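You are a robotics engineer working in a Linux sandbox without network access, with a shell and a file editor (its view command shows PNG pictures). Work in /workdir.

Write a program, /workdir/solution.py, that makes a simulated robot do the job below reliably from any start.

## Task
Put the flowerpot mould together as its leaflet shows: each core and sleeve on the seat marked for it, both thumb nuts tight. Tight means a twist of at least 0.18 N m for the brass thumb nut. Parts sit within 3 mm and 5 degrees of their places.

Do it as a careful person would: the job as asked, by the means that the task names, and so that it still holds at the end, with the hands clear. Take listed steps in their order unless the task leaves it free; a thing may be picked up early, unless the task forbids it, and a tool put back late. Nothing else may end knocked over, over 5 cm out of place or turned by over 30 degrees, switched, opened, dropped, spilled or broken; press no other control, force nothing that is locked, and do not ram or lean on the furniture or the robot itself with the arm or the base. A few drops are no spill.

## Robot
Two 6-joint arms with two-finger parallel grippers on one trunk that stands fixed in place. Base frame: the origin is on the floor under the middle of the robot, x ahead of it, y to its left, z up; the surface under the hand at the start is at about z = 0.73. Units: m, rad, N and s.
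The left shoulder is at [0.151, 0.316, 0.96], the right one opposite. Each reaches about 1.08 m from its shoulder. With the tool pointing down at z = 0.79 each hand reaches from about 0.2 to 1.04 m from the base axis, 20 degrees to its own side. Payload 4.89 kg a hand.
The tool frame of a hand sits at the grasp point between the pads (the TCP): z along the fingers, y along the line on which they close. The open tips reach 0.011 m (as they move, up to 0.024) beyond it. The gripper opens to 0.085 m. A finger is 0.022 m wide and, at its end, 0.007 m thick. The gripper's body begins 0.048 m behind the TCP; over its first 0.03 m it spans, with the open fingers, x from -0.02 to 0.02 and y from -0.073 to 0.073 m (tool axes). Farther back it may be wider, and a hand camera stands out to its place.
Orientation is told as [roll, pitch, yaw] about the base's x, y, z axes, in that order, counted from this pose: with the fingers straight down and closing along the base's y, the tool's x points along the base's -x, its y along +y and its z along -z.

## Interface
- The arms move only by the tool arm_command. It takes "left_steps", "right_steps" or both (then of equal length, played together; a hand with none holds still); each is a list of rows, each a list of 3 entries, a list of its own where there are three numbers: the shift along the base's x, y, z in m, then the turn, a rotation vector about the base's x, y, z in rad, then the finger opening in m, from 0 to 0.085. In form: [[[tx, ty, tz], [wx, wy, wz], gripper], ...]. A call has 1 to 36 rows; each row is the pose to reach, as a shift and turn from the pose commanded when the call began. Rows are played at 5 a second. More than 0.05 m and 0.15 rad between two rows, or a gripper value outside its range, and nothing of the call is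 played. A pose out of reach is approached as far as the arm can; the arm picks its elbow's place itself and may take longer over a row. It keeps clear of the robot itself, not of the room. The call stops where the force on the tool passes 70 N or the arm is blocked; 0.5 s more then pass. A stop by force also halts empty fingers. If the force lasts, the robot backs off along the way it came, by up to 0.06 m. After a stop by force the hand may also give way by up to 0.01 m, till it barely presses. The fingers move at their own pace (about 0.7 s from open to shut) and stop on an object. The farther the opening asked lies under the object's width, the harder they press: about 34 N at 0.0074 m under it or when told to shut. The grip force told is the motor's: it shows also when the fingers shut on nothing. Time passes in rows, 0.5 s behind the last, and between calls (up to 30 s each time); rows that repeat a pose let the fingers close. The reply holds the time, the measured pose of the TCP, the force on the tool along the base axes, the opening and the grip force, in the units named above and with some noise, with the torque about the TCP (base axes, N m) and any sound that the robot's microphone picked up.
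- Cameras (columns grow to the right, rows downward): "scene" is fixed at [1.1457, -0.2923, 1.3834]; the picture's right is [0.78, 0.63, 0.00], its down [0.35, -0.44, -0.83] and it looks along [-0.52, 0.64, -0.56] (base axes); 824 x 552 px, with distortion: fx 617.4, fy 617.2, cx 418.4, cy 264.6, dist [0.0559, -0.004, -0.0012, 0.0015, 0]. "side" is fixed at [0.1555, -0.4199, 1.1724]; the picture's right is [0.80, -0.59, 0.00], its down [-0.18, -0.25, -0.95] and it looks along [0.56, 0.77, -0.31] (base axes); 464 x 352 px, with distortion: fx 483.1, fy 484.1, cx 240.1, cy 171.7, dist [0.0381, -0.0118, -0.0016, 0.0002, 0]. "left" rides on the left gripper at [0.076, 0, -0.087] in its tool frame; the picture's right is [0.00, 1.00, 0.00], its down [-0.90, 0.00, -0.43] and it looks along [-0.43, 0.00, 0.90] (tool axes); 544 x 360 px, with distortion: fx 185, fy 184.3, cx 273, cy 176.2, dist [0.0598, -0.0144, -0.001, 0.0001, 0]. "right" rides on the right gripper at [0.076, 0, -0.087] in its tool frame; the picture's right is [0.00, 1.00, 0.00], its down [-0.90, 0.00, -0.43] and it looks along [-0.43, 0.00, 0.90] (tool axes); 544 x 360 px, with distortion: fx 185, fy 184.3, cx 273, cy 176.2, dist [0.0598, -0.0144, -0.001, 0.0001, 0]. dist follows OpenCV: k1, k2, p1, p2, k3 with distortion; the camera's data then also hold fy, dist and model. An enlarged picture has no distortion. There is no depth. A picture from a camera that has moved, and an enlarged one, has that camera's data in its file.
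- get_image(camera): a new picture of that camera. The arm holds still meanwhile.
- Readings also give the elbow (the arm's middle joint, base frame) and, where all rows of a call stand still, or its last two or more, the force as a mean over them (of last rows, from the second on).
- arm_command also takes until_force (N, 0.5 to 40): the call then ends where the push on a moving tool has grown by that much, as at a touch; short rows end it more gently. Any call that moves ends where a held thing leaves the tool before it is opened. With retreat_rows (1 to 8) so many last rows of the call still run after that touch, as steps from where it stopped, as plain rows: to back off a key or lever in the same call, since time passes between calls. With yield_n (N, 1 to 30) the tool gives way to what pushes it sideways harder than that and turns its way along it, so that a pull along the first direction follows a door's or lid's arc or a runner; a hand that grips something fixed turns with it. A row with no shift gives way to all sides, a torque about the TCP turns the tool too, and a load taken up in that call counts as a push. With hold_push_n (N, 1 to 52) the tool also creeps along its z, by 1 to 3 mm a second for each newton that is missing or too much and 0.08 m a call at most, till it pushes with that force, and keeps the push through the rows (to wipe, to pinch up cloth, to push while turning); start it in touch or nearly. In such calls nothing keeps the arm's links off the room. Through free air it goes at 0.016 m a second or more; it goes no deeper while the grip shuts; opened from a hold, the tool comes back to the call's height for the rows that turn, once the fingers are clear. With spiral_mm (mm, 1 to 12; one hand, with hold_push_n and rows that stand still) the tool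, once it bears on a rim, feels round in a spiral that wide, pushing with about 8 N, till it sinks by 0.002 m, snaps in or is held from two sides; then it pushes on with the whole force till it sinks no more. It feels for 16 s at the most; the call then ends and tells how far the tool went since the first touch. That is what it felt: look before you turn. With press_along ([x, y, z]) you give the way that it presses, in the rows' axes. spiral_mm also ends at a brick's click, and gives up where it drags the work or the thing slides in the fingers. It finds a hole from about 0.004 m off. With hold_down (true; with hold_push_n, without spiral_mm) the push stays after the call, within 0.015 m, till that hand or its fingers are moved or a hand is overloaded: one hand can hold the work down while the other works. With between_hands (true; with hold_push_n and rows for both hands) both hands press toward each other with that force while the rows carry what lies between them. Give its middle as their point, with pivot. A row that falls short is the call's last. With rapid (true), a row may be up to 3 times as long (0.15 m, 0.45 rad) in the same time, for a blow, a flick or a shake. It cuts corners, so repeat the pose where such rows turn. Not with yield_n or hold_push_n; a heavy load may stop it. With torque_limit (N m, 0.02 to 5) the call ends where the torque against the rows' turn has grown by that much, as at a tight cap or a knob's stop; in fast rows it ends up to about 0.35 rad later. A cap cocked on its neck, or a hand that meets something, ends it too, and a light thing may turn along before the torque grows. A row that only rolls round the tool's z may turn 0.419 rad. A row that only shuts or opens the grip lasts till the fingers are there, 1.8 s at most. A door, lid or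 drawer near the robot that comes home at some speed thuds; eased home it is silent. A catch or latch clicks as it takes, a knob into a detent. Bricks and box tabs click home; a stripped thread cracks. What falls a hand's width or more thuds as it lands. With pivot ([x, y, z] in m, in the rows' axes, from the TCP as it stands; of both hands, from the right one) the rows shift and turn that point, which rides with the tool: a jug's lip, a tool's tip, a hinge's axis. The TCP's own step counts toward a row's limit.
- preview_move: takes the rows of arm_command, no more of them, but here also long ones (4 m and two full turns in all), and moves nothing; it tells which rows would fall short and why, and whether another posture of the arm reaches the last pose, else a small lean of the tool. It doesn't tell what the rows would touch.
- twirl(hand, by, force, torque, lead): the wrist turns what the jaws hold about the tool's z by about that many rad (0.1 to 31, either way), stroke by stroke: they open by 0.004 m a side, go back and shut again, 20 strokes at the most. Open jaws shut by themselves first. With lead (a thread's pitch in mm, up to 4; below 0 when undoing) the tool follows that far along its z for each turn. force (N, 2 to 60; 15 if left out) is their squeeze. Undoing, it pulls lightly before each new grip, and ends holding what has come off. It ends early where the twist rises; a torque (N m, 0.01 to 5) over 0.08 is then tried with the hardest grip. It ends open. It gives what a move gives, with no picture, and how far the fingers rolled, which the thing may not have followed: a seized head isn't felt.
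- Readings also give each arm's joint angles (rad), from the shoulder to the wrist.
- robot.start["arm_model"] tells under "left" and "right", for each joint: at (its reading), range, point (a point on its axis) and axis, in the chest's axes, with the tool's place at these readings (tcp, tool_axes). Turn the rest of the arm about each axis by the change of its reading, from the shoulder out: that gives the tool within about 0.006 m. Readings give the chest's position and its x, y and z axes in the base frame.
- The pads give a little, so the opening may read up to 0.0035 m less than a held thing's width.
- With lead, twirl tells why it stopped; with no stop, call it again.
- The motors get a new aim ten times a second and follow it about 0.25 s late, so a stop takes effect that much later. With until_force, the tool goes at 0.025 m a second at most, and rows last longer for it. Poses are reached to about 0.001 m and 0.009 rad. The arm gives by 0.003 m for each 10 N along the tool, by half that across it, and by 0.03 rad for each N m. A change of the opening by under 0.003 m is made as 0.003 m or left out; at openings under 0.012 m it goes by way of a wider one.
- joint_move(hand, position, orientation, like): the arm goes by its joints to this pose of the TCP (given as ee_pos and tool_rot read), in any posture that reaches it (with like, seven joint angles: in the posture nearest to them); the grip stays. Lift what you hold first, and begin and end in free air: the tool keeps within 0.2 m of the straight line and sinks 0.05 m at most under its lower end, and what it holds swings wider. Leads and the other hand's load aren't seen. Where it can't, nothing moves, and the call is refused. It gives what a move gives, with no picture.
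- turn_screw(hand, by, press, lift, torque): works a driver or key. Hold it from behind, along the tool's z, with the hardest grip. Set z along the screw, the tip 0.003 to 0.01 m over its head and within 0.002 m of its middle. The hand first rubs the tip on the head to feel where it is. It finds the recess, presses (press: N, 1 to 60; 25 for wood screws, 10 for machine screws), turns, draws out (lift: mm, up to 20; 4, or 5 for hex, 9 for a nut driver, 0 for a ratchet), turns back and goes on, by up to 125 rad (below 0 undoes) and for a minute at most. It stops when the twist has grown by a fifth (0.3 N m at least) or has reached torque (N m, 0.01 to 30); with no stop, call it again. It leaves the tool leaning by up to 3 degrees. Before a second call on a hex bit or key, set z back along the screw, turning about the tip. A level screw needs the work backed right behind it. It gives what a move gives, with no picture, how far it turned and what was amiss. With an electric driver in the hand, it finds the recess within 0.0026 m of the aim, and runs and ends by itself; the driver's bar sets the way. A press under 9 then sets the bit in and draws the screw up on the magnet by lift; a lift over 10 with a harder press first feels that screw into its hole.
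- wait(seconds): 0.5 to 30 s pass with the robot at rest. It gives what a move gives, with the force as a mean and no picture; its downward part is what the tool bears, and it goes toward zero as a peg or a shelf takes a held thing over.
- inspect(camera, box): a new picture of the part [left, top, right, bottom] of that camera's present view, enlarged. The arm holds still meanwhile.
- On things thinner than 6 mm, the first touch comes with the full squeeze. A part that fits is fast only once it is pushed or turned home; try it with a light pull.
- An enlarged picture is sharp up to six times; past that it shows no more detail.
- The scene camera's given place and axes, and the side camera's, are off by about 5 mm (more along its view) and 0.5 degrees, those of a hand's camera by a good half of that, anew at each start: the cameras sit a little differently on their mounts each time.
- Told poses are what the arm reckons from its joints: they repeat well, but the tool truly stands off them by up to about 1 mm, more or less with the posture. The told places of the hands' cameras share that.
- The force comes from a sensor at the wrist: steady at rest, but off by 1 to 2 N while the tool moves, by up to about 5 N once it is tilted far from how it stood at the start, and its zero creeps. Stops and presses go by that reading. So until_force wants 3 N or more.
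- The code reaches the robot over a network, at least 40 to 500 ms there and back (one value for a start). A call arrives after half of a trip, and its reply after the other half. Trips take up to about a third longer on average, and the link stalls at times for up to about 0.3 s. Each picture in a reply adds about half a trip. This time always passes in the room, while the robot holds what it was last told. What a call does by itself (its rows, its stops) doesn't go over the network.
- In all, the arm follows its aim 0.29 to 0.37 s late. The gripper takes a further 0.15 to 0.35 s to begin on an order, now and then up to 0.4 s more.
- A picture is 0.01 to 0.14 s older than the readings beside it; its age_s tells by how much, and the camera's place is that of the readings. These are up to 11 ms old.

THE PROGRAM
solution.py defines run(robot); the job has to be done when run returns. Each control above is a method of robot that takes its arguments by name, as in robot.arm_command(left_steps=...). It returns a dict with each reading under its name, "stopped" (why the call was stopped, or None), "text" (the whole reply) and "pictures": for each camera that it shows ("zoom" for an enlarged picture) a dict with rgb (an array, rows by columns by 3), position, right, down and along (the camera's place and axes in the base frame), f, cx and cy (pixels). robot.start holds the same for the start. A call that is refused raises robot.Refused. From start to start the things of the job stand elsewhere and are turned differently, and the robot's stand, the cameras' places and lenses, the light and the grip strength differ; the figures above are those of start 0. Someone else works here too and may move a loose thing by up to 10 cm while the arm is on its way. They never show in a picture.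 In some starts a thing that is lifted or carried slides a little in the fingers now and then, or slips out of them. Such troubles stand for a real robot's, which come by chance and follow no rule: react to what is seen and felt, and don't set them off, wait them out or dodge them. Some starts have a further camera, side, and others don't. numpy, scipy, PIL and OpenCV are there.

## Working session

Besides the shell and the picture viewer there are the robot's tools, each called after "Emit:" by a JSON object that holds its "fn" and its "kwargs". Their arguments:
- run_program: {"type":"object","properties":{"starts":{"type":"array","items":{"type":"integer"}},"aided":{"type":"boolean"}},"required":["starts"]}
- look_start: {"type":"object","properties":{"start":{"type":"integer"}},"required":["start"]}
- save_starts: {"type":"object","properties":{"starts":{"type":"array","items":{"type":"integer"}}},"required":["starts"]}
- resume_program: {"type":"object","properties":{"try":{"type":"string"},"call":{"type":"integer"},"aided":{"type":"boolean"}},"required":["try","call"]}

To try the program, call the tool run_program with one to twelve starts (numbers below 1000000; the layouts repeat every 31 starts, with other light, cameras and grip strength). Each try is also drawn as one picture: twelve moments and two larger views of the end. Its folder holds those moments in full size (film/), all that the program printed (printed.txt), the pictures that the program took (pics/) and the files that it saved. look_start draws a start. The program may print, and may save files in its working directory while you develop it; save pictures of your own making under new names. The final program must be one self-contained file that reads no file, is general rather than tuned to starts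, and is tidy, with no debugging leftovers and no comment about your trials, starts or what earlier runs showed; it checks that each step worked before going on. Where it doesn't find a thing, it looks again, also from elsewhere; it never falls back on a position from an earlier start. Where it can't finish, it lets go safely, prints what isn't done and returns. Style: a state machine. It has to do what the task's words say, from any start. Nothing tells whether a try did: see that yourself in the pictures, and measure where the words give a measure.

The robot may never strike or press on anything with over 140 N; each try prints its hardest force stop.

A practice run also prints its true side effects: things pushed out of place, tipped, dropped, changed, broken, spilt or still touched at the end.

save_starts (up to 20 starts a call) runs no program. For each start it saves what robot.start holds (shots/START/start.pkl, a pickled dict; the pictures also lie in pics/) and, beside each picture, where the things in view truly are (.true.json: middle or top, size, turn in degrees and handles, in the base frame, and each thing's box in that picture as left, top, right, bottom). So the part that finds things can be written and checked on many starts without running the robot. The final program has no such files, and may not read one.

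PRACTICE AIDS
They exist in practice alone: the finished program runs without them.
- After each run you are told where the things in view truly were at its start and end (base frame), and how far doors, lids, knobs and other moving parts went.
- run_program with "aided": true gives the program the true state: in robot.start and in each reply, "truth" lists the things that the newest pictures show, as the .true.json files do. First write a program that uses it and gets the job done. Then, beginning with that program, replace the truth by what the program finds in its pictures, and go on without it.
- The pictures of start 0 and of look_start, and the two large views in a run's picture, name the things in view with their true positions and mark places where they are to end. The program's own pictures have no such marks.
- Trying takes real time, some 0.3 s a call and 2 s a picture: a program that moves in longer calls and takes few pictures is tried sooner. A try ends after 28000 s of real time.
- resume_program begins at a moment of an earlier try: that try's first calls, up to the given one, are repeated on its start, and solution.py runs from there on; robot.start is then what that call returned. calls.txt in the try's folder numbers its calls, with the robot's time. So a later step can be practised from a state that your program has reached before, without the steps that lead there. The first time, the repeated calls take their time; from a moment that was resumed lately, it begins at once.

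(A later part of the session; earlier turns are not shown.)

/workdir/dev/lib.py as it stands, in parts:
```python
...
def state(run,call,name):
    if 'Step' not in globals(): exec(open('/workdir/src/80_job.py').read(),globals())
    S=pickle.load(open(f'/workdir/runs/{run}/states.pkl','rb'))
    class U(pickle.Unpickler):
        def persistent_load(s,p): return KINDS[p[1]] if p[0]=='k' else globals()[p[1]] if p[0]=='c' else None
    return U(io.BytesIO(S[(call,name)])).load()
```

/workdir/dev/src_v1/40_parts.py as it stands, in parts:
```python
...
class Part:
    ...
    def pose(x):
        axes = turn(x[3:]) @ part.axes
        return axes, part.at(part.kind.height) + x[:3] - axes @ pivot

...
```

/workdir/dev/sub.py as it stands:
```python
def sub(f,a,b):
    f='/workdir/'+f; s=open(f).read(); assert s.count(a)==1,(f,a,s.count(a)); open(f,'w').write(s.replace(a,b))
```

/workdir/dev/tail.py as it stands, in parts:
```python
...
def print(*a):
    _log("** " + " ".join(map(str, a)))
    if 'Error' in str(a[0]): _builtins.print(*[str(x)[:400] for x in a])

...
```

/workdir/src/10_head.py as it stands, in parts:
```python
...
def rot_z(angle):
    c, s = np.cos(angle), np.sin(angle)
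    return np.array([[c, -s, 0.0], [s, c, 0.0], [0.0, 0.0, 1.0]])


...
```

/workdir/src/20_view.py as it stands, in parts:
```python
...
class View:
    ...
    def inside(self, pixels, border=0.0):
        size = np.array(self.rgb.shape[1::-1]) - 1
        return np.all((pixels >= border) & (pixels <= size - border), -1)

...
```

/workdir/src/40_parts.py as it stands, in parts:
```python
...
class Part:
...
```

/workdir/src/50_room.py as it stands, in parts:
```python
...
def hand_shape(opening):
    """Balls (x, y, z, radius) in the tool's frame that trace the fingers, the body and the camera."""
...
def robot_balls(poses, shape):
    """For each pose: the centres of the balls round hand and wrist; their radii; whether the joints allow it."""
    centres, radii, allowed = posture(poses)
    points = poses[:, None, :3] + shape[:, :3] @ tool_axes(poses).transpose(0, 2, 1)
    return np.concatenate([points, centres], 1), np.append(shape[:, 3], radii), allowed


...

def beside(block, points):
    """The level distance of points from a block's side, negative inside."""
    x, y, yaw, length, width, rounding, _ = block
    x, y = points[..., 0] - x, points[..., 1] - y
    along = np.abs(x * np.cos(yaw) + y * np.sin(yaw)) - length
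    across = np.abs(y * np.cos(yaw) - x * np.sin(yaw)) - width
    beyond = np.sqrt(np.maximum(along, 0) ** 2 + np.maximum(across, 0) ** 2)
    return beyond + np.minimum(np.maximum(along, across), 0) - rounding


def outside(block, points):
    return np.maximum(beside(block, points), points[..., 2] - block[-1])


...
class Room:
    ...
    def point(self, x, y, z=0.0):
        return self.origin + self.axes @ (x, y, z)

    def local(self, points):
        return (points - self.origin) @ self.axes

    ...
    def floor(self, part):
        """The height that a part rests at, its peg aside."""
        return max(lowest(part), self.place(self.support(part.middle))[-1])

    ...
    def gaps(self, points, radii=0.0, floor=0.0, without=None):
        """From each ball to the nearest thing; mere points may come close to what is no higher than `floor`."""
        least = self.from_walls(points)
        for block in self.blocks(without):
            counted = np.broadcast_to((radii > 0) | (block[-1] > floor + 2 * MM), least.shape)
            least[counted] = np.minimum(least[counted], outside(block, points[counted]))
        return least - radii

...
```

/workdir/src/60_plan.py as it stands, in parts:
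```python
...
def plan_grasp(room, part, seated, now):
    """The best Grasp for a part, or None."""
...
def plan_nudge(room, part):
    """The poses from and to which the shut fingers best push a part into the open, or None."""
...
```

```bash
cd /workdir; sed -n 281,530p src/80_job.py; cat dev/build.sh dev/tail.py dev/t6.py dev/t21.py
```

```text
    def find_plate(self):
        for pose in OVERVIEWS:
            self.hand.move(np.array(pose))
            view = self.hand.look(BENCH_MIDDLE + CORNERS[::2] * (0.2, 0.28, 0.0))
            guess, score = match_plate(view, BENCH_MIDDLE, 0.22, wrap(np.arange(60) * np.pi / 30), 3 * MM)
            if score > 0.6:
                self.room = Room(measure_plate(view, guess)[0])
                return State.CALIBRATE
        print("the base plate is not to be seen")
        return State.RETREAT

    def calibrate(self):
        """Measures the plate, and with it how the camera sits on the hand."""
        room, views, poses = self.room, [], []
        for shift, distance, lean, yaw in CALIBRATION_VIEWS:
            self.hand.move(viewing_pose(room.point(0.0, shift), distance, lean, room.yaw + yaw, 0.2))
            view = self.hand.look(np.array([room.point(*corner) for corner in CORNERS * (0.045, 0.105, 0.0)]))
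            pose, support = measure_plate(view, np.append(room.origin, room.yaw))
            if support > 0.4:
                views.append(view)
                poses.append(pose)
        if len(views) < 4:
            raise Trouble("the base plate could not be measured")
        mount, plate, miss = calibrate(views, poses)
        debug('calibrated', mount * 1000, plate, miss, len(views))
        if miss > 1.0:
            raise Trouble("the views of the base plate disagree")
        self.hand.mount, self.room = mount, Room(plate)
        return State.SURVEY

    def survey(self):
        """Finds the leaflet and the loose parts, from a second angle where one is missing."""
        room = self.room
        for slant in (0.0, 0.3, 0.6):
            self.go_look(room.point(0.14, 0.0, -PLATE_HEIGHT), 0.36, slant)
            line = measure_leaflet(self.look_round(room.point(0.27, 0.06, -PLATE_HEIGHT), 0.2), room)
            if line:
                room.leaflet = line
                break
        for slant, corner in product((0.0, 0.35), CORNERS):
            if not slant or any(len(self.loose(sort)) < len(self.open_steps(sort)) for sort in self.wanted()):
                self.scan(room.point(*(QUARTER_HALF * corner + (0.02, 0.0, -PLATE_HEIGHT))), slant)
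        debug('survey', room.leaflet, [(p.kind.name[:7], np.round(room.local(p.origin)[:2] * 1000).astype(int).tolist(), round(float(p.support), 2)) for p in room.parts])
        return State.CHOOSE

    def choose(self):
        if not self.wanted():
            return State.RETREAT
        sort = self.wanted()[0]
        self.room.shunned.clear()
        self.step = self.open_steps(sort)[0]
        self.part = best_of(self.loose(sort) + [replace(self.seated(self.step), support=0.0)])
        return State.LOCATE

    def locate(self):
        """Looks at the chosen part and its neighbours, and wider if it has gone from there."""
        sort, centre = self.part.kind, self.part.origin
        self.forget()
        if not (self.part.support and self.room.at_home(self.part)):
            return State.SEARCH
        for reach, distance, slant in ((0.06, 0.22, 0.0), (0.12, 0.34, 0.0), (0.12, 0.3, 0.35)):
            self.go_look(centre, distance, slant)
            view = self.look_round(centre, max(reach + 0.02, 0.11 * (sort is BAR)))
            found = [part for part in self.detect(view, centre, reach, self.wanted()) if part.kind is sort]
            if found:
                self.part = min(found, key=lambda part: flat_distance(part.origin, centre))
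                debug('located', view, self.part, (self.part.origin - centre) * 1000)
                return State.GRASP if flat_distance(self.part.origin, centre) < 0.02 else State.LOCATE
        return State.SEARCH

    def search(self):
        """Finds a part that may lie anywhere and anyhow."""
        sort = self.part.kind
        part = next(filter(None, map(self.examine, self.leads())), None)
        if part is None:
            print(f"a {sort.name} is not to be found")
            return State.CHOOSE if self.loose(sort) else State.RETREAT
        self.believe(part)
        self.step = next((step for step in self.open_steps(sort) if self.sits(part, step) or self.on_stud(part, step)),
                         self.step)
        if not self.sits(part, self.step):
            return State.GRASP
        self.complete()
        return State.CHOOSE

    def grasp(self):
        hand, room, step = self.hand, self.room, self.step
        on_stud, pegged = self.on_stud(self.part, step), lowest(self.part) < room.floor(self.part) - 5 * MM
        if len(room.shunned) % 3 == 2 and not (on_stud or room.at_home(self.part)):
            return State.NUDGE               # two ways of taking it have failed
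        plan = plan_grasp(room, self.part, self.seated(step), hand.aim)
        if plan is None and not (on_stud or pegged):
            return State.NUDGE
        if plan is None or (on_stud and plan.rest is not None):
            room.shunned.clear()
            raise Trouble(f"no room to take the {step.kind.name}")
        debug('plan', plan.pose, plan.opening, plan.rest)
        self.believe(replace(in_base(plan.grip, plan.pose), support=self.part.support))
        grip = replace(plan.grip, origin=plan.grip.origin + (0.0, hand.middle, 0.0))
        hand.asked = plan.opening
        self.travel(raised(plan.pose, HOVER))
        room.shunned.append(plan.pose)       # till the part is in the hand
        pose = self.follow_part(grip)
        hand.move(raised(pose, HOVER))
        if hand.lower(pose, 6.0, [0.0]) and hand.pose[2] - pose[2] > 1.5 * MM:
            raise Trouble("the fingers met something")
        hand.settle(self.follow_part(grip))
        hand.set_opening(grip.width - SQUEEZE)
        debug('gripped', hand.opening, grip.width)
        if not hand.holds(grip.width):
            hand.set_opening(plan.opening)
            raise Trouble(f"the {step.kind.name} is not in the hand")
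        room.shunned.pop()
        self.grip, self.rest = in_tool(self.part, hand.pose), plan.rest
        self.grip.origin[1] = grip.origin[1]
        self.forget()
        if on_stud:
            return State.INSERT
        hand.rise(step.kind.peg + HEADROOM, 0.01)
        return State.CARRY if self.rest is None else State.SET_ASIDE

    def nudge(self):
        """Pushes a part that the fingers can't get round a little way into the open."""
        hand, part = self.hand, self.part
        plan = plan_nudge(self.room, part)
        if plan is None:
            self.room.shunned.clear()
            raise Trouble(f"no room to push the {part.kind.name}")
        start, end = plan
        debug('nudge', start * 1000, (end - start) * 1000)
        hand.asked = 0.0
        self.travel(raised(start, HOVER))
        self.room.shunned.append(start)
        if hand.lower(start, 5.0, [0.0]):
            raise Trouble("the fingers met something")
        hand.follow(poses_between(hand.aim, end, 4 * MM), until_force=6.0)
        self.room.shunned.clear()
        ahead = unit(end - start)
        pushed = (hand.pose - start) @ ahead - (part.middle - start[:3]) @ ahead[:3] + part.kind.radius + 0.01
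        self.believe(replace(part, origin=part.origin + max(pushed, 0.0) * ahead[:3], support=0.0))
        hand.move(hand.aim - 3 * MM * ahead)
        hand.rise(HOVER, 0.02)
        return State.LOCATE

    def set_aside(self):
        """Rests the part on a free spot, from where it can be taken in a better grip."""
        hand, width = self.hand, self.grip.width
        pose, _ = plan_parking(self.room, self.grip, self.rest or 0.0, hand.aim)
        self.travel(None if pose is None else raised(pose, HEADROOM))
        hand.lower(raised(pose, -0.014), 4.0, np.arange(0.0, 0.03, 0.006))
        debug('aside', (hand.pose - pose) * 1000, self.room.local(pose[:3]) * 1000)
        if abs(hand.pose[2] - pose[2]) > 2.5 * MM or not hand.holds(width):
            self.grip.support = 0.0
        self.put_down()
        self.back_off(width)
        return State.LOCATE

    def carry(self):
        self.travel(raised(self.setting_pose(), self.step.entry + HEADROOM))
        self.check_grip()
        self.measure_grip()
        self.hand.settle(raised(self.setting_pose(), self.step.entry + 4 * MM))
        return State.INSERT

    def insert(self):
        hand, step, width = self.hand, self.step, self.grip.width
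        hand.lower(raised(hand.aim, -self.height_over_seat() - 3 * MM), 5.0, [3 * MM, step.entry + 3 * MM])
        debug('lowered', self.height_over_seat() * 1000)
        self.check_grip()
        if step.kind is NUT:
            return State.TIGHTEN
        for stuck in (1.5 * MM, 4.5 * MM):
            if self.height_over_seat() > stuck:
                hand.feel_in()
                debug('spiral', self.height_over_seat() * 1000, hand.stopped[29:70] if hand.stopped else None)
                self.check_grip()
        if self.height_over_seat() > step.entry - 2 * MM:
            raise Trouble(f"the {step.kind.name} does not go in")
        self.put_down()
        self.back_off(width)
        return State.CHECK

    def tighten(self):
        hand, step = self.hand, self.step
        home = np.append(self.seated(step).origin[:2], hand.pose[2] - self.height_over_seat())
        self.put_down()
        for torque in NUT_TORQUES:
            step.tight = hand.screw(torque)
            debug('twirl', (hand.pose[:3] - home) * 1000, hand.stopped)
            if step.tight or hand.opening < 2 * NUT.radius:
                break
            hand.settle(np.array([*home[:2], max(hand.aim[2], home[2]), 0.0, 0.0, hand.aim[5]]))
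        self.back_off(2 * NUT.radius)
        return State.CHECK

    def check(self):
        if not self.seen_sitting(self.step):
            self.part.support = 0.0
            return State.LOCATE
        self.complete()
        return State.REVIEW if all(step.part for step in self.steps if step.layer == self.step.layer) else State.CHOOSE

    def review(self):
        """Looks over a finished layer before it is covered or left."""
        self.go_look(self.room.point(0.0, 0.0, self.step.seat[2]), 0.24)
        for step in self.steps:
            if step.layer == self.step.layer and not self.seen_sitting(step):
                self.step, self.part, step.part = step, step.part, None
                self.part.support = 0.0
                return State.LOCATE
        return State.CHOOSE

    def recover(self):
        """Sets down what may still hang in the fingers, and gets the hand clear."""
        hand = self.hand
        if self.part is None:
            return State.FIND_PLATE
        if self.grip:
            hand.set_opening(0.0)
            debug('held?', hand.opening, self.room.local(in_base(self.grip, hand.pose).middle) * 1000)
            sag = 0.008 if self.grip.support else 0.0
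            self.grip = replace(in_tool(in_base(self.grip, hand.pose), raised(hand.pose, sag)), support=0.0)
            if hand.opening > 4 * MM:
                return State.SET_ASIDE
            self.put_down()
        self.back_off(2 * self.part.kind.radius)
        return State.CHOOSE if self.step.part else State.LOCATE

    def retreat(self):
        """Says what isn't done, lets go of what is held and takes the hand away."""
        hand = self.hand
        for step in self.steps:
            if step.part is None:
                print(f"not done: {step.kind.name} on the {step.place}")
        if self.grip:
            hand.lower(raised(hand.aim, self.room.table - lowest(in_base(self.grip, hand.pose)) - 0.014), 4.0, [0.014])
            self.back_off(self.grip.width)
        hand.rise(0.25, 0.04)
        return State.DONE


def run(robot):
    Assembly(robot).run()
#!/bin/bash
# [INJECT=p] [EXTRA=file] build.sh [run-dir call STATE]
cd /workdir; cat src/*.py dev/tail.py $EXTRA > solution.py
[ -n "$INJECT" ] && echo "_INJECT = $INJECT" >> solution.py
if [ -n "$1" ]; then python3 - "$@" <<'PY'
import sys,pickle,base64
S=pickle.load(open(f'runs/{sys.argv[1]}/states.pkl','rb')); k=(int(sys.argv[2]),sys.argv[3])
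open('solution.py','a').write(f"\n_RESUME = ({k[0]}, {k[1]!r}, {base64.b64encode(S[k])!r})\n")
PY
fi
python3 -c "import solution" && wc -l solution.py


# ================================================================ development only
import pickle as _pickle, traceback as _traceback, builtins as _builtins, io as _io, base64 as _base64
np.set_printoptions(suppress=True, linewidth=250, precision=1)
_LOG, _SHOTS, _NOW, _STATES = [], [], [0.0, 0], {}
_KINDS = {k.name: k for k in CORES + SLEEVES + (SPACER, NUT, CUP, BAR)}
_RESUME = None
_INJECT = 0.0
_TRUTH = []
_TN = {'small core': 'small brass core', 'medium core': 'medium brass core', 'large core': 'large brass core', 'yellow sleeve': 'yellow mould sleeve', 'red sleeve': 'red mould sleeve', 'blue sleeve': 'blue mould sleeve', 'pouring cup': 'white pouring cup', 'clamp bar': 'black clamp bar', 'spacer': 'steel spacer', 'thumb nut': 'brass thumb nut'}

def _log(text):
    _LOG.append(f"{_NOW[0]:.0f} #{_NOW[1]} {text}")

def print(*a):
    _log("** " + " ".join(map(str, a)))
    if 'Error' in str(a[0]): _builtins.print(*[str(x)[:400] for x in a])

def _draw(view, part, name):
    im = np.clip(255 * (view.rgb / 255) ** 0.8, 0, 255).astype(np.uint8)[:, :, ::-1].copy()
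    for u, v in view.project(moved(outline_of(part, view), part.axes, part.origin)[:, :3]):
        if abs(u) < 2000 and abs(v) < 2000: cv2.circle(im, (int(u * 16), int(v * 16)), 16, (255, 0, 255), -1, cv2.LINE_AA, 4)
    cv2.imwrite(name, im)

def debug(tag, *a):
    a = list(a)
    if a and isinstance(a[0], View):
        view, part = a[:2]
        name = f"d{_NOW[1]:03d}_{tag}.jpg"
        _draw(view, part, name)
        _SHOTS.append((_NOW[1], tag, view.mount, part.kind.name, part.origin.copy(), part.axes.copy()))
        a = [f"s{part.support:.2f}"] + a[2:]
        if _TRUTH and tag in ('examined', 'grip') or _TRUTH and tag == 'close' and not part.upright:
            ts = [t for t in _TRUTH[-1] if t['name'] == _TN[part.kind.name]]
            if ts:
                t = min(ts, key=lambda t: np.linalg.norm(t['centre'] - part.middle))
                a += ['| err', (part.middle - t['centre']) * 1000, 'true tilt', t['tilt']]
    _log(f"{tag} " + " ".join(np.array2string(x, precision=3 if tag in ('plan', 'plate', 'calibrated') else 1) if isinstance(x, np.ndarray) else f"{x:.4g}" if isinstance(x, float) else str(x) for x in a))

_vinit = View.__init__
def _init(self, picture, mount=None):
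    _vinit(self, picture, mount); self.mount = mount
View.__init__ = _init

class _Recorder:
    def __init__(s, robot):
        s.robot = robot; s.start = robot.start; s.Refused = robot.Refused; s.log = [('start', {}, robot.start)]
    def __getattr__(s, name):
        def call(**kw):
            r = getattr(s.robot, name)(**kw)
            s.log.append((name, kw, r)); _NOW[0] = r.get('time_s', _NOW[0]); _NOW[1] += 1
            if r.get('truth'): _TRUTH[:] = [r['truth']['things'] if isinstance(r['truth'], dict) else r['truth']]
            if r.get('stopped') and not any(w in r['stopped'] for w in ('changed by as much', 'sank and bears', 'twist at the wrist')): _log(f"stopped: {r['stopped'].split('; the commanded')[0]}")
            odd = [l for l in r.get('text', '').split('\n') if 'sound' in l or 'heard' in l]
            if odd: _log(' | '.join(odd))
            return r
        return call

class _P(_pickle.Pickler):
    def persistent_id(s, o):
        if isinstance(o, Kind): return ('k', o.name)
        if isinstance(o, _Recorder): return ('r',)
        if isinstance(o, type) and o.__name__ in ('Part', 'Step', 'Room', 'Grasp'): return ('c', o.__name__)

def _freeze(job):
    f = _io.BytesIO()
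    _P(f).dump(({k: v for k, v in job.__dict__.items() if k != 'hand' and not callable(v) or k == 'robot'},
                {k: v for k, v in job.hand.__dict__.items() if not k.startswith('first')}))
    return f.getvalue()

def _thaw(job, data, rec):
    class U(_pickle.Unpickler):
        def persistent_load(s, p): return _KINDS[p[1]] if p[0] == 'k' else globals()[p[1]] if p[0] == 'c' else rec
    a, b = U(_io.BytesIO(data)).load()
    job.__dict__.update(a); job.hand.__dict__.update(b)

def run(robot):
    if _RESUME:
        r = robot.get_image(camera='left'); robot.start = {**robot.start, **r}
    rec = _Recorder(robot)
    job = Assembly(rec)
    if _RESUME:
        _thaw(job, _base64.b64decode(_RESUME[2]), rec); _NOW[1] = _RESUME[0] + 1
        job.park = lambda: State[_RESUME[1]]
    for st in State:
        if hasattr(job, st.name.lower()):
            def wrapped(f=getattr(job, st.name.lower()), st=st):
                if st.name in ('SEARCH', 'RETREAT', 'SET_ASIDE', 'REVIEW', 'NUDGE'): _log(f"> {st.name}")
                if st.name == 'LOCATE': _log(f"> LOCATE {job.part.kind.name}")
                _STATES[(_NOW[1], st.name)] = _freeze(job)
                return f()
            setattr(job, st.name.lower(), wrapped)
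    if _INJECT:
        rng, plain, done = np.random.default_rng(int(robot.start['pictures']['left']['rgb'].sum())), job.travel, set()
        def travel(goal):
            if job.grip and job.step not in done and job.rest is None:
                done.add(job.step)
                route = job.route(goal)
                if rng.random() < _INJECT and route is not None and len(route) > 3:
                    n = rng.integers(1, len(route) - 1); hand = job.hand
                    hand.travel(route[:n]); hand.asked = job.grip.width + 0.02
                    hand.follow(route[n:n + 3]); rec.wait(seconds=1)
                    raise Trouble('INJECTED drop')
            plain(goal)
        job.travel = travel
    try:
        job.run()
    except Exception:
        print(_traceback.format_exc()[-400:]); _log(_traceback.format_exc())
    _builtins.print('left:', sum(s.part is None for s in job.steps))
    open('log.txt', 'w').write('\n'.join(_LOG) + '\n')
    _pickle.dump(rec.log, open('rec.pkl', 'wb')); _pickle.dump(_SHOTS, open('shots.pkl', 'wb')); _pickle.dump(_STATES, open('states.pkl', 'wb'))
from lib import *
from geo import truth,kit
np.set_printoptions(suppress=True,linewidth=150,precision=3)
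STEPS=[(c,(0,y,0)) for c,y in zip(CORES,SEATS)][::-1]+[(c,(0,y,0)) for c,y in zip(SLEEVES,SEATS)]+[(SPACER,(0,y,0)) for y in (STUD_Y,-STUD_Y)]+[(BAR,(0,0,0.034))]+[(NUT,(0,y,0.044)) for y in (STUD_Y,-STUD_Y)]+[(CUP,(0,y,0.044)) for y in SEATS]
ENTRY={SPACER:0.0505,BAR:0.0165,NUT:0.0065,**{s:c.height for s,c in zip(SLEEVES,CORES)}}
def layout(i):
    k=kit(i); room=Room(np.array([k[0]+0.02,k[1]-0.145,0.744,0]))
    for t in truth(i):
        if t['name'] in NM:
            s=NM[t['name']]; room.parts.append(Part(s,np.r_[t['centre'][:2],0.743 if s.peg else 0.73],rot_z(np.radians(t['yaw']) if s is BAR else 0)))
    room.leaflet=pickle.load(open('leaf.pkl','rb'))[i]
    return room
def handle(room,p,seat,now,verbose=False):
    "returns list of notes, ok, last pose"
    s=p.kind; out=[]; seat=Part(s,seat,rot_z(np.pi/2))
    for n in range(9):
        look=plan_look(room,p.middle,0.22,now)
        if look is None: return out+['NOLOOK'],False,now
        if plan_route(room,now,look,hand_shape(WIDE_OPEN),0.03,False) is None: return out+['NOROUTE look'],False,now
        t0=time.time(); g=plan_grasp(room,p,seat,look); dt=time.time()-t0
        if g is None:
            t0=time.time(); nd=plan_nudge(room,p); dt=time.time()-t0
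            if nd is None: return out+[f'NONE t{dt:.0f}'],False,now
            if plan_route(room,look,raised(nd[0],0.06),hand_shape(0.0),0.03,False) is None: return out+['NOROUTE nudge'],False,now
            d=unit(nd[1]-nd[0])[:3]; p.origin=p.origin+d*((nd[1][:3]+finger_reach(0.0)*tool_axes(nd[1])[:,2]-p.middle)@d+s.radius+0.009); p.origin[2]+=room.place(room.support(p.middle))[-1]-lowest(p)
            out.append(f"NUDGE {((nd[1]-nd[0])[:2]*1000).round().astype(int)} l{nd[0,4]:.1f} t{dt:.0f}"); continue
        gap=room.clearance(g.pose[None],hand_shape(g.opening),max(lowest(p),room.place(room.support(p.middle))[-1]),p)[0]
        if plan_route(room,look,raised(g.pose,0.06),hand_shape(g.opening),0.03,False) is None: return out+['NOROUTE hover'],False,now
        room.parts.remove(p)
        sp,c=plan_setting(room,g.grip,seat,g.pose) if g.rest is None else plan_parking(room,g.grip,g.rest,g.pose)
        if sp is None: return out+['NOPARK'],False,now
        r=plan_route(room,g.pose,raised(sp,ENTRY.get(s,0.009)*(g.rest is None)+HEADROOM),loaded_shape(g.grip,g.grip.width),0.018,True)
        if r is None: return out+['NOROUTE carry'],False,now
        hmax=max(lowest(in_base(g.grip,q)) for q in r)-room.table
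        if verbose or abs(g.pose[4])>0.35 or gap<0.006 or g.rest is not None or c>1 or dt>2:
            out.append(f"{'r%.1f '%g.pose[3] if abs(g.pose[3])>0.01 else ''}l{g.pose[4]:.2f}>{sp[4]:.2f} g{gap*1000:.0f} c{c:.1f} {'' if g.rest is None else 'R%.1f '%g.rest}{'E ' if abs(g.grip.axes[1,2])>.5 else ''}n{len(r)} h{hmax*1000:.0f} t{dt:.0f}")
        now=raised(sp,0.06); p=squared(in_base(g.grip,sp))
        if g.rest and abs(g.rest-np.pi)>0.1:
            p=centred(s,p.middle,attitude(s.lying_tilt,p.yaw)); p.origin[2]+=room.table-lowest(p); p=squared(p)
        room.parts.append(p)
        if g.rest is None: return out,True,now
    return out+['LOOP'],False,now
if __name__=='__main__':
  for i in (map(int,sys.argv[1:]) if sys.argv[1:] else range(31)):
    room=layout(i); loose=list(room.parts); now=np.array([0.6,0.3,0.9,0,0,0]); res=[]; t0=time.time()
    for s,seat in STEPS:
        p=next(p for p in loose if p.kind is s); loose.remove(p)
        out,ok,now=handle(room,p,room.point(*seat),now,len(sys.argv)==2)
        if out: res.append(s.name[:8]+' '+' , '.join(out))
    print(i,round(time.time()-t0),'; '.join(res),flush=True)
from lib import *
from geo import load,kit
L={}
for i in range(31):
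    k=kit(i); room=Room(np.array([k[0]+0.02,k[1]-0.145,0.744,0])); P=load(i)['pictures']
    r=[measure_leaflet(View(P[c]),room) if c in P else None for c in ('scene','side','right')]
    print(i,*[None if x is None else (np.array(x)*1000).round().astype(int) for x in r],end=' | ' if i%2==0 else '\n')
    L[i]=r[0]
pickle.dump(L,open('leaf.pkl','wb'))
```

```bash
cd /workdir/dev; cat lib.py geo.py; python3 t21.py; cat t17.py
```

```text
import glob,pickle,time,sys,os
exec(''.join(open(f).read() for f in sorted(glob.glob('/workdir/src/[1-7]*.py'))))
np.set_printoptions(suppress=True,linewidth=200,precision=1)
KINDS={k.name:k for k in CORES+SLEEVES+(SPACER,NUT,CUP,BAR)}
NM={'small brass core':CORES[0],'medium brass core':CORES[1],'large brass core':CORES[2],'yellow mould sleeve':SLEEVES[0],'red mould sleeve':SLEEVES[1],'blue mould sleeve':SLEEVES[2],'white pouring cup':CUP,'black clamp bar':BAR,'steel spacer':SPACER,'brass thumb nut':NUT}
def rec(d): return pickle.load(open(f'/workdir/runs/{d}/rec.pkl','rb'))
def shots(d): return pickle.load(open(f'/workdir/runs/{d}/shots.pkl','rb'))
def pose_at(log,i):
    while 'left_ee_pos' not in log[i][2]: i-=1
    return np.r_[log[i][2]['left_ee_pos'],log[i][2]['left_tool_rot']]
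def draw(view,parts,text='',peg=True):
    im=np.clip(255*(view.rgb/255)**0.7,0,255).astype(np.uint8)[:,:,::-1].copy()
    for part in parts:
        for u,v in view.project(moved(outline_of(part,view,peg),part.axes,part.origin)[:,:3]):
            if abs(u)<2000 and abs(v)<2000: cv2.circle(im,(int(u*16),int(v*16)),16,(255,0,255),-1,cv2.LINE_AA,4)
    cv2.putText(im,text,(4,20),0,0.6,(0,255,255),2)
    return im
def sheet(ims,cols=4,w=400,name='/workdir/dev/m.png'):
    ims=[cv2.resize(i,(w,w*i.shape[0]//i.shape[1]),interpolation=cv2.INTER_AREA) for i in ims]
    while len(ims)%cols: ims.append(0*ims[0])
    cv2.imwrite(name,np.vstack([np.hstack(ims[j:j+cols]) for j in range(0,len(ims),cols)]))
def drops():
    out=[]
    for f in sorted(glob.glob('/workdir/runs/012_*/drops.pkl')):
        for it in pickle.load(open(f,'rb')):
            it['run']=f.split('/')[-2]
            t2=[t for t in it['things2'] if t['name']==it['truth']['name']]
            if t2: it['truth']=min(t2,key=lambda t:np.linalg.norm(np.array(t['centre'])-it['truth']['centre']))
            out.append(it)
    return out
import io
def state(run,call,name):
    if 'Step' not in globals(): exec(open('/workdir/src/80_job.py').read(),globals())
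    S=pickle.load(open(f'/workdir/runs/{run}/states.pkl','rb'))
    class U(pickle.Unpickler):
        def persistent_load(s,p): return KINDS[p[1]] if p[0]=='k' else globals()[p[1]] if p[0]=='c' else None
    return U(io.BytesIO(S[(call,name)])).load()
import pickle,json,cv2,numpy as np
from scipy.spatial.transform import Rotation as Rot
def load(i): return pickle.load(open(f'/workdir/shots/{i}/start.pkl','rb'))
def truth(i):
    th={}
    for c in ('scene','side','left','right'):
        for t in json.load(open(f'/workdir/shots/{i}/pics/000_{c}.true.json'))['things']:
            th[(t['name'],tuple(t['centre']))]=t
    return list(th.values())
def kit(i):
    return np.array([t['centre'][:2] for t in truth(i) if t['name']=='large brass core'][0])
def proj(P,X):
    d=np.asarray(X,float)-P['position']; z=d@P['along']; x=d@P['right']/z; y=d@P['down']/z
    if 'dist' in P:
        k1,k2,p1,p2,_=P['dist']; r2=x*x+y*y; k=1+k1*r2+k2*r2*r2
        x,y=x*k+2*p1*x*y+p2*(r2+2*x*x),y*k+p1*(r2+2*y*y)+2*p2*x*y
    return np.stack([P['cx']+P['f']*x,P['cy']+P.get('fy',P['f'])*y],-1)
def rect(P,x0,x1,y0,y1,z,res):
    # rows: x descending, cols: y descending
    xs=x1-res*np.arange(round((x1-x0)/res)); ys=y1-res*np.arange(round((y1-y0)/res))
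    X,Y=np.meshgrid(xs,ys,indexing='ij')
    uv=proj(P,np.stack([X,Y,np.full_like(X,z)],-1)).astype(np.float32)
    return cv2.remap(P['rgb'],uv[...,0],uv[...,1],cv2.INTER_LINEAR)
0 [274  20 140] [270   0 194] None | 1 [284 -90 232] [264 -90 236] [272 -90 238]
2 [284 -10 200] [304   0 216] [294   0 264] | 3 [262 -30 208] [262 -30 220] None
4 [288  50 140] [274   0 238] [280  30 230] | 5 [266  50 140] [262  20 234] [252  20 214]
6 [288   0 140] [262 -30 214] [268 -20 230] | 7 [262  70 242] [208 -20 140] [196   0 264]
8 [298  40 140] [200  90 140] [278  10 140] | 9 [302  20 140] [292  20 184] [282  30 176]
10 [ 236 -110  180] [ 244 -100  166] [250 -70 142] | 11 [292  70 140] [288  40 192] [278  30 188]
12 [304  50 140] [212 -60 156] [214 -50 152] | 13 [280  20 218] [286  20 228] [288  10 222]
14 [274 -50 190] [284 -60 186] [282 -50 188] | 15 [286  60 140] [270  40 200] None
16 [266   0 140] [244 -30 200] [248 -10 206] | 17 [264  40 230] [252  40 246] [246  30 232]
18 [264 100 204] [250 130 140] [254  90 212] | 19 [294  80 140] [352  80 140] [286  90 254]
20 [302   0 140] [282 -40 182] [272 -60 160] | 21 [ 270 -100  202] [ 264 -100  192] [ 262 -110  184]
22 [288  30 140] [266  20 238] [262  10 226] | 23 [260  30 188] [274  20 200] [256  20 174]
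24 [282   0 184] [206 240 162] None | 25 [294 -50 140] [260  60 140] None
26 [250 -10 190] [266   0 192] [256 -20 170] | 27 [214  70 180] [206  70 186] [214  70 180]
28 [318  30 140] [ 206 -170  204] [ 212 -130  140] | 29 [318  40 140] [276   0 186] [278  10 192]
30 [272 -80 212] [310 -60 162] [282 -60 140] | from lib import *
np.set_printoptions(precision=3)
j,h=state('016_start50',413,'GRASP'); room,p=j['room'],j['part']
room.leaflet=(*room.leaflet[:2],0.22); g=plan_grasp(room,p,Part(p.kind,room.point(*j['step'].seat),rot_z(np.pi/2)),h['aim']); print(g and (g.pose,g.opening,g.rest))
j,h=state('016_start31',683,'NUDGE'); room,p=j['room'],j['part']; room.leaflet=(*room.leaflet[:2],0.191)
for lean in (0.6,0.7,0.84,0.92,1.0,1.09):
    poses=np.array([np.r_[p.origin+0.008*UP,0,lean,y] for y in np.arange(-2.45,-1.4,0.13)]); poses[:,:3]-=0.017*tool_axes(poses)[:,:,2]-0.004*UP;sh=hand_shape(0.035); pts,rad,ok=robot_balls(poses,sh); g=room.gaps(pts,rad,0.73,p)
    print(lean,[(round(poses[k,5],2),round(g[k].min()*1000),(room.local(pts[k,g[k].argmin()])*1000).round().astype(int).tolist(),int(ok[k])) for k in range(len(poses)) if g[k].min()>-0.008])
```

```bash
cd /workdir/dev; python3 - <<'E'
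import pickle
L={0:(268,0,190),1:(268,-90,237),2:(294,0,208),3:(272,-20,211),4:(277,15,234),5:(256,30,223),6:(265,-25,222),7:(262,70,242),8:(280,20,220),9:(287,25,184),10:(246,-90,170),11:(283,35,190),12:(290,30,220),13:(288,10,213),14:(283,-55,188),15:(270,40,200),16:(246,-20,203),17:(250,35,238),18:(256,95,210),19:(274,60,235),20:(274,-50,171),21:(263,-105,190),22:(264,20,237),23:(262,20,190),24:(282,0,190),25:(262,-60,217),26:(258,-10,188),27:(270,50,186),28:(278,-30,233),29:(277,5,190),30:(280,-65,212)}
pickle.dump({k:tuple(x/1000 for x in v) for k,v in L.items()},open('leaf.pkl','wb'))
E
(timeout 550 python3 t6.py $(seq 0 15) > a.out &); timeout 550 python3 t6.py $(seq 16 30) > b.out; sleep 5; cat a.out b.out
```

```text
0 8 thumb nu NONE t3
1 5 spacer l-0.40>-0.40 g12 c0.1 n16 h77 t1; thumb nu l-0.40>-0.40 g14 c0.5 R0.0 n10 h25 t1
2 3 thumb nu l0.25>0.25 g12 c0.3 R0.0 n7 h20 t1
3 9 spacer l0.00>0.00 g4 c0.3 n13 h77 t3; thumb nu l0.59>0.59 g10 c0.5 R0.0 n11 h25 t1; thumb nu l0.59>0.59 g12 c0.5 R0.0 n10 h12 t1
4 4 
5 5 yellow s l-0.48>-0.48 g8 c0.0 n14 h60 t0; thumb nu l0.42>0.42 g14 c0.3 R0.0 n8 h12 t0; thumb nu l0.67>0.67 g10 c0.5 R0.0 n11 h25 t1
6 4 red slee l0.42>0.42 g9 c0.0 n17 h48 t0; thumb nu l0.42>0.42 g11 c0.3 R0.0 n8 h23 t0
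7 4 yellow s l0.59>0.59 g18 c0.0 n13 h47 t0; thumb nu l-0.48>-0.48 g11 c0.4 R0.0 n9 h12 t1
8 4 thumb nu l0.42>0.42 g19 c0.3 R0.0 n8 h12 t1
9 4 thumb nu l0.50>0.50 g13 c0.5 R0.0 n10 h25 t1
10 5 thumb nu l0.42>0.42 g7 c0.3 R0.0 n8 h12 t1; thumb nu l0.76>0.76 g9 c0.5 R0.0 n11 h12 t1
11 4 thumb nu l0.17>0.17 g14 c0.1 R0.0 n4 h12 t0
12 3 red slee l0.50>0.50 g17 c0.0 n18 h60 t0; thumb nu l0.00>0.00 g6 c0.1 n21 h77 t0
13 3 yellow s l0.50>0.50 g10 c0.0 n13 h54 t0; red slee l0.50>0.50 g21 c0.0 n17 h48 t0
14 5 thumb nu l-0.32>-0.32 g8 c0.3 R0.0 n7 h12 t1
15 4 blue sle l0.42>0.42 g13 c0.0 n20 h60 t0; thumb nu l0.17>0.17 g15 c0.1 R0.0 n4 h12 t0
16 3 red slee l0.42>0.42 g18 c0.0 n17 h48 t0
17 5 thumb nu l0.42>0.42 g9 c0.4 R0.0 n9 h25 t0; thumb nu l-0.48>-0.48 g9 c0.5 R0.0 n12 h30 t1
18 6 spacer l-0.48>-0.48 g7 c0.3 n15 h77 t2; thumb nu l-0.40>-0.40 g17 c0.5 R0.0 n10 h25 t1
19 7 spacer l0.00>0.00 g3 c0.3 n13 h77 t4
20 4 blue sle l-0.56>-0.56 g11 c0.0 n20 h60 t0; thumb nu l0.00>0.00 g3 c0.0 n9 h77 t0
21 5 yellow s l0.59>0.59 g19 c0.0 n14 h45 t0; thumb nu l0.59>0.59 g7 c0.5 R0.0 n11 h24 t1; thumb nu l0.17>0.17 g13 c0.2 R0.0 n5 h12 t0
22 5 yellow s l0.50>0.50 g10 c0.0 n14 h45 t0; blue sle l0.67>0.67 g12 c0.1 n19 h60 t0; thumb nu l0.25>0.25 g11 c0.2 R0.0 n5 h12 t1; thumb nu l0.50>0.50 g10 c0.5 R0.0 n11 h21 t1
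23 4 thumb nu l0.00>0.00 g6 c0.2 n13 h77 t0; thumb nu l0.34>0.34 g7 c0.2 R0.0 n6 h21 t1
24 5 red slee l0.59>0.59 g9 c0.0 n17 h48 t0; thumb nu l-0.24>-0.24 g16 c0.2 R0.0 n5 h12 t1; thumb nu l0.59>0.59 g10 c0.5 R0.0 n13 h12 t1
25 8 clamp ba l0.00>0.00 g10 c0.2 R0.0 n8 h25 t4; thumb nu l0.42>0.42 g12 c0.3 R0.0 n8 h23 t0
26 4 thumb nu l0.17>0.17 g8 c0.2 R0.0 n5 h12 t0; thumb nu l0.50>0.50 g10 c0.5 R0.0 n13 h18 t1
27 7 large co l0.25>0.25 g6 c0.0 n14 h60 t0; spacer l0.08>0.08 g3 c0.2 n15 h77 t3; thumb nu l0.00>0.00 g4 c0.0 n11 h77 t0; thumb nu l0.59>0.59 g8 c0.5 R0.0 n10 h25 t1
28 6 yellow s l0.42>0.42 g10 c0.0 n17 h45 t0; red slee l0.42>0.42 g13 c0.0 n16 h48 t0; spacer l0.08>0.08 g10 c0.3 n13 h77 t2
29 3 
30 3 yellow s l0.59>0.59 g18 c0.0 n16 h45 t0
```

```bash
cd /workdir; grep -n -A14 "LOCATE thumb" runs/011_start0/log.txt | head -70; grep survey runs/011_start0/log.txt runs/016_start31/log.txt; cd dev; python3 t17.py
```

```text
runs/011_start0/log.txt:57 #48 survey [('clamp bar', [859.0, 396.0], 0.83), ('small core', [736.0, 450.0], 0.75), ('medium core', [790.0, 450.0], 0.72), ('thumb nut', [958.0, 541.0], 0.94), ('pouring cup', [790.0, 155.0], 0.96), ('pouring cup', [735.0, 155.0], 0.96), ('yellow sleeve', [917.0, 234.0], 0.84), ('blue sleeve', [849.0, 93.0], 0.84), ('pouring cup', [680.0, 155.0], 0.94), ('spacer', [645.0, 70.0], 0.85), ('spacer', [520.0, 304.0], 0.79), ('red sleeve', [571.0, 302.0], 0.75), ('large core', [680.0, 450.0], 0.88), ('thumb nut', [594.0, 388.0], 0.85)]
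runs/016_start31/log.txt:65 #44 survey (np.float64(0.26800000000000007), np.float64(2.7755575615628914e-16)) [('clamp b', [158, 92], 0.92), ('thumb n', [258, 236], 0.97), ('medium ', [90, 146], 0.75), ('small c', [35, 145], 0.65), ('yellow ', [217, -70], 0.94), ('blue sl', [150, -211], 1.0), ('pouring', [36, -149], 0.97), ('pouring', [90, -149], 0.96), ('spacer', [-56, -234], 1.0), ('pouring', [-20, -149], 1.0), ('large c', [-20, 145], 0.85), ('thumb n', [-105, 83], 1.0), ('spacer', [-180, -1], 0.94), ('red sle', [-129, -3], 0.81)]
None
0.6 []
0.7 [(np.float64(-2.06), -7, [71, 222, 152], 1), (np.float64(-1.93), -4, [293, 183, 19], 1), (np.float64(-1.8), -8, [301, 183, 24], 1)]
0.84 [(np.float64(-2.19), -1, [67, 69, 111], 1), (np.float64(-2.06), -3, [285, 188, 7], 1), (np.float64(-1.93), -6, [292, 181, 14], 1)]
0.92 [(np.float64(-2.06), -4, [285, 187, 5], 1), (np.float64(-1.93), -7, [292, 180, 11], 1)]
1.0 [(np.float64(-2.06), -5, [285, 181, 5], 1)]
1.09 [(np.float64(-2.06), -6, [285, 181, 2], 1)]
```

View /workdir/start0/pics/000_scene.png

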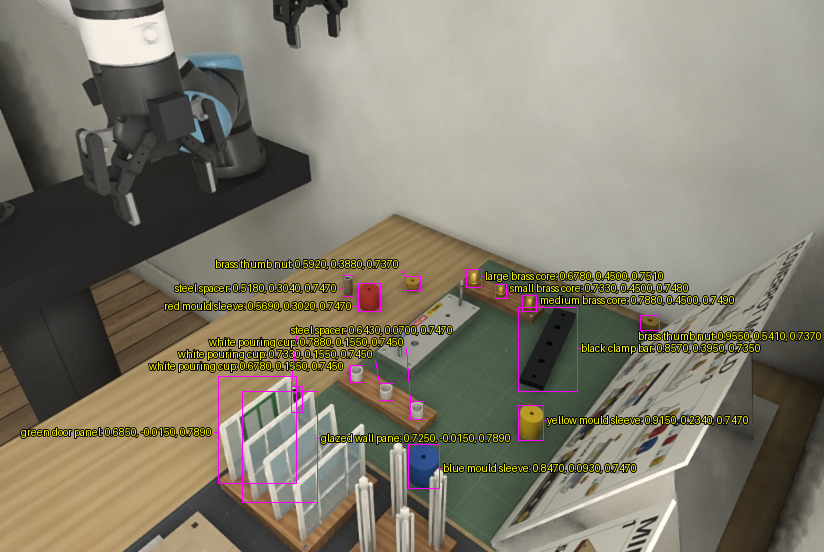

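```bash
cd /workdir; grep -n -i "nut\|plan" runs/011_start0/log.txt | cut -c1-200 | tail -40; ls runs/011_start0 | head -20; cat runs/011_start0/printed.txt | tail -20
```

```text
10:57 #48 survey [('clamp bar', [859.0, 396.0], 0.83), ('small core', [736.0, 450.0], 0.75), ('medium core', [790.0, 450.0], 0.72), ('thumb nut', [958.0, 541.0], 0.94), ('pouring cup', [790.0, 155.0],
14:62 #51 plan [ 0.678  0.447  0.77   0.     0.34  -2.094] 0.042
25:112 #81 plan [ 0.79   0.447  0.77   0.    -0.34   2.095] 0.038
38:176 #117 plan [ 0.732  0.448  0.77   0.    -0.34   1.048] 0.034
49:224 #149 plan [0.915 0.234 0.765 0.    0.    1.571] 0.046
60:260 #175 plan [0.569 0.301 0.764 0.    0.    2.357] 0.05
71:300 #203 plan [ 0.849  0.092  0.764  0.     0.    -2.094] 0.054
82:349 #231 plan [ 0.518  0.304  0.766  0.    -0.1    1.571] 0.032
93:383 #253 plan [0.643 0.07  0.765 0.    0.    1.571] 0.032
109:509 #364 ** not done: thumb nut on the left stud
110:509 #364 ** not done: thumb nut on the right stud
calls.txt
d051_located.jpg
d053_close.jpg
d056_close.jpg
d068_grip.jpg
d077_check.jpg
d081_located.jpg
d087_close.jpg
d090_close.jpg
d103_grip.jpg
d113_check.jpg
d117_located.jpg
d123_close.jpg
d126_close.jpg
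d137_grip.jpg
d146_check.jpg
d149_located.jpg
d151_close.jpg
d154_close.jpg
d163_grip.jpg
CARRY: stopped in row 3 (left hand): the held thing left the tool; the commanded pose is now the measured one
left: 7
```

```bash
cd /workdir/dev; python3 - <<'E'
from sub import sub
sub('src/50_room.py','''def beside(block, points):
    """The level distance of points from a block's side, negative inside."""
    x, y, yaw, length, width, rounding, _ = block
    x, y = points[..., 0] - x, points[..., 1] - y
    along = np.abs(x * np.cos(yaw) + y * np.sin(yaw)) - length
    across = np.abs(y * np.cos(yaw) - x * np.sin(yaw)) - width
    beyond = np.sqrt(np.maximum(along, 0) ** 2 + np.maximum(across, 0) ** 2)
    return beyond + np.minimum(np.maximum(along, across), 0) - rounding


def outside(block, points):
    return np.maximum(beside(block, points), points[..., 2] - block[-1])
''','''def round_corner(a, b):
    """The distance from a solid's square corner, given those from its two faces; negative inside."""
    return np.sqrt(np.maximum(a, 0) ** 2 + np.maximum(b, 0) ** 2) + np.minimum(np.maximum(a, b), 0)


def beside(block, points):
    """The level distance of points from a block's side, negative inside."""
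    x, y, yaw, length, width, rounding, _ = block
    x, y = points[..., 0] - x, points[..., 1] - y
    along = np.abs(x * np.cos(yaw) + y * np.sin(yaw)) - length
    across = np.abs(y * np.cos(yaw) - x * np.sin(yaw)) - width
    return round_corner(along, across) - rounding


def outside(block, points):
    return round_corner(beside(block, points), points[..., 2] - block[-1])
''')
E
python3 t17.py; python3 t6.py 0
```

```text
None
0.6 []
0.7 [(np.float64(-2.06), -7, [71, 222, 152], 1), (np.float64(-1.93), -4, [293, 183, 19], 1), (np.float64(-1.8), -8, [301, 183, 24], 1)]
0.84 [(np.float64(-2.19), 0, [279, 190, 4], 1), (np.float64(-2.06), -3, [285, 188, 7], 1), (np.float64(-1.93), -6, [292, 181, 14], 1)]
0.92 [(np.float64(-2.19), -1, [279, 190, 2], 1), (np.float64(-2.06), -4, [285, 187, 5], 1), (np.float64(-1.93), -7, [292, 180, 11], 1)]
1.0 [(np.float64(-2.19), -6, [62, 51, 66], 1), (np.float64(-2.06), -5, [285, 181, 5], 1)]
1.09 [(np.float64(-2.06), -6, [285, 181, 2], 1)]
0 6 large co l0.34>0.34 g9 c0.1 n15 h34 t0; medium c l0.34>0.34 g9 c0.0 n12 h37 t0; small co l0.34>0.34 g18 c0.0 n11 h50 t0; yellow s l0.00>0.00 g22 c0.0 n15 h45 t0; red slee l0.00>0.00 g13 c0.1 n9 h48 t0; blue sle l0.00>0.00 g12 c0.1 n18 h60 t0; spacer l0.00>0.00 g11 c0.3 n21 h77 t0; spacer l0.00>0.00 g70 c0.1 n13 h77 t0; clamp ba l0.08>0.08 g11 c0.0 n12 h77 t0; thumb nu l0.00>0.00 g7 c0.3 n8 h77 t0; thumb nu l0.92>0.92 g4 c0.6 R0.0 n14 h32 t2 , l0.00>0.00 g18 c0.0 n15 h77 t0; pouring  l0.00>0.00 g11 c0.0 n17 h70 t0; pouring  l0.00>0.00 g11 c0.0 n12 h73 t0; pouring  l0.00>0.00 g49 c0.0 n11 h70 t0
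```

```bash
cd /workdir/dev; cat > t22.py <<'E'
from lib import *
np.set_printoptions(precision=3)
j,h=state('016_start31',683,'NUDGE'); room,p=j['room'],j['part']; room.shunned=[]
print(room.local(p.origin)*1000, room.origin, room.yaw)
for off,end in product((0.264,0.268,0.272),(0.186,0.19,0.194,0.198,0.202)):
    room.leaflet=(off,0,end); t0=time.time()
    g=plan_grasp(room,p,Part(p.kind,room.point(*j['step'].seat),rot_z(np.pi/2)),h['aim'])
    if g:
        pts,rad,ok=robot_balls(g.pose[None],hand_shape(g.opening)); gg=room.gaps(pts,rad,room.floor(p),p)[0]; k=np.argsort(gg)[:1]
        print(off,end,g.pose,round(g.opening,3),g.rest,(gg[k]*1000).round(1),(room.local(pts[0,k])*1000).round(),'wrist',(gg[-3:]*1000).round(),round(time.time()-t0))
    else: print(off,end,None,plan_nudge(room,p))
E
python3 t22.py
```

```text
[258.039 235.745 -14.   ] [0.699 0.306 0.743] 0.0011428514733522047
0.264 0.186 None (array([ 0.922,  0.541,  0.756,  0.   ,  0.9  , -2.093]), array([ 0.948,  0.526,  0.756,  0.   ,  0.9  , -2.093]))
0.264 0.19 None (array([ 0.922,  0.541,  0.756,  0.   ,  0.9  , -2.093]), array([ 0.948,  0.526,  0.756,  0.   ,  0.9  , -2.093]))
0.264 0.194 None (array([ 0.924,  0.532,  0.756,  0.   ,  0.9  , -2.093]), array([ 0.948,  0.526,  0.756,  0.   ,  0.9  , -2.093]))
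0.264 0.198 None (array([ 0.924,  0.532,  0.756,  0.   ,  0.9  , -2.093]), array([ 0.948,  0.526,  0.756,  0.   ,  0.9  , -2.093]))
0.264 0.202 None (array([ 0.924,  0.532,  0.756,  0.   ,  0.9  , -2.093]), array([ 0.948,  0.526,  0.756,  0.   ,  0.9  , -2.093]))
0.268 0.186 [ 0.949  0.532  0.758  0.     0.924 -2.224] 0.035 0.0 [3.5] [[277. 189.   8.]] wrist [98.  5.  6.] 2
0.268 0.19 [ 0.949  0.532  0.758  0.     0.924 -2.224] 0.035 0.0 [3.5] [[277. 189.   8.]] wrist [98.  5.  6.] 2
0.268 0.194 None (array([ 0.924,  0.532,  0.756,  0.   ,  0.9  , -2.093]), array([ 0.948,  0.526,  0.756,  0.   ,  0.9  , -2.093]))
0.268 0.198 None (array([ 0.924,  0.532,  0.756,  0.   ,  0.9  , -2.093]), array([ 0.948,  0.526,  0.756,  0.   ,  0.9  , -2.093]))
0.268 0.202 None (array([ 0.924,  0.532,  0.756,  0.   ,  0.9  , -2.093]), array([ 0.948,  0.526,  0.756,  0.   ,  0.9  , -2.093]))
0.272 0.186 [ 0.95   0.53   0.757  0.     0.84  -2.093] 0.035 0.0 [3.9] [[283. 186.  11.]] wrist [129.  37.  10.] 2
0.272 0.19 [ 0.949  0.532  0.758  0.     0.924 -2.224] 0.035 0.0 [4.3] [[237. 261.  13.]] wrist [98.  5.  6.] 2
0.272 0.194 [ 0.949  0.532  0.758  0.     0.924 -2.224] 0.035 0.0 [4.3] [[237. 261.  13.]] wrist [98.  5.  6.] 2
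0.272 0.198 [ 0.949  0.532  0.758  0.     0.924 -2.224] 0.035 0.0 [2.8] [[278. 201.   2.]] wrist [98.  5.  6.] 2
0.272 0.202 [ 0.949  0.532  0.758  0.     0.924 -2.224] 0.035 0.0 [2.8] [[278. 201.   2.]] wrist [98.  5.  6.] 2
```

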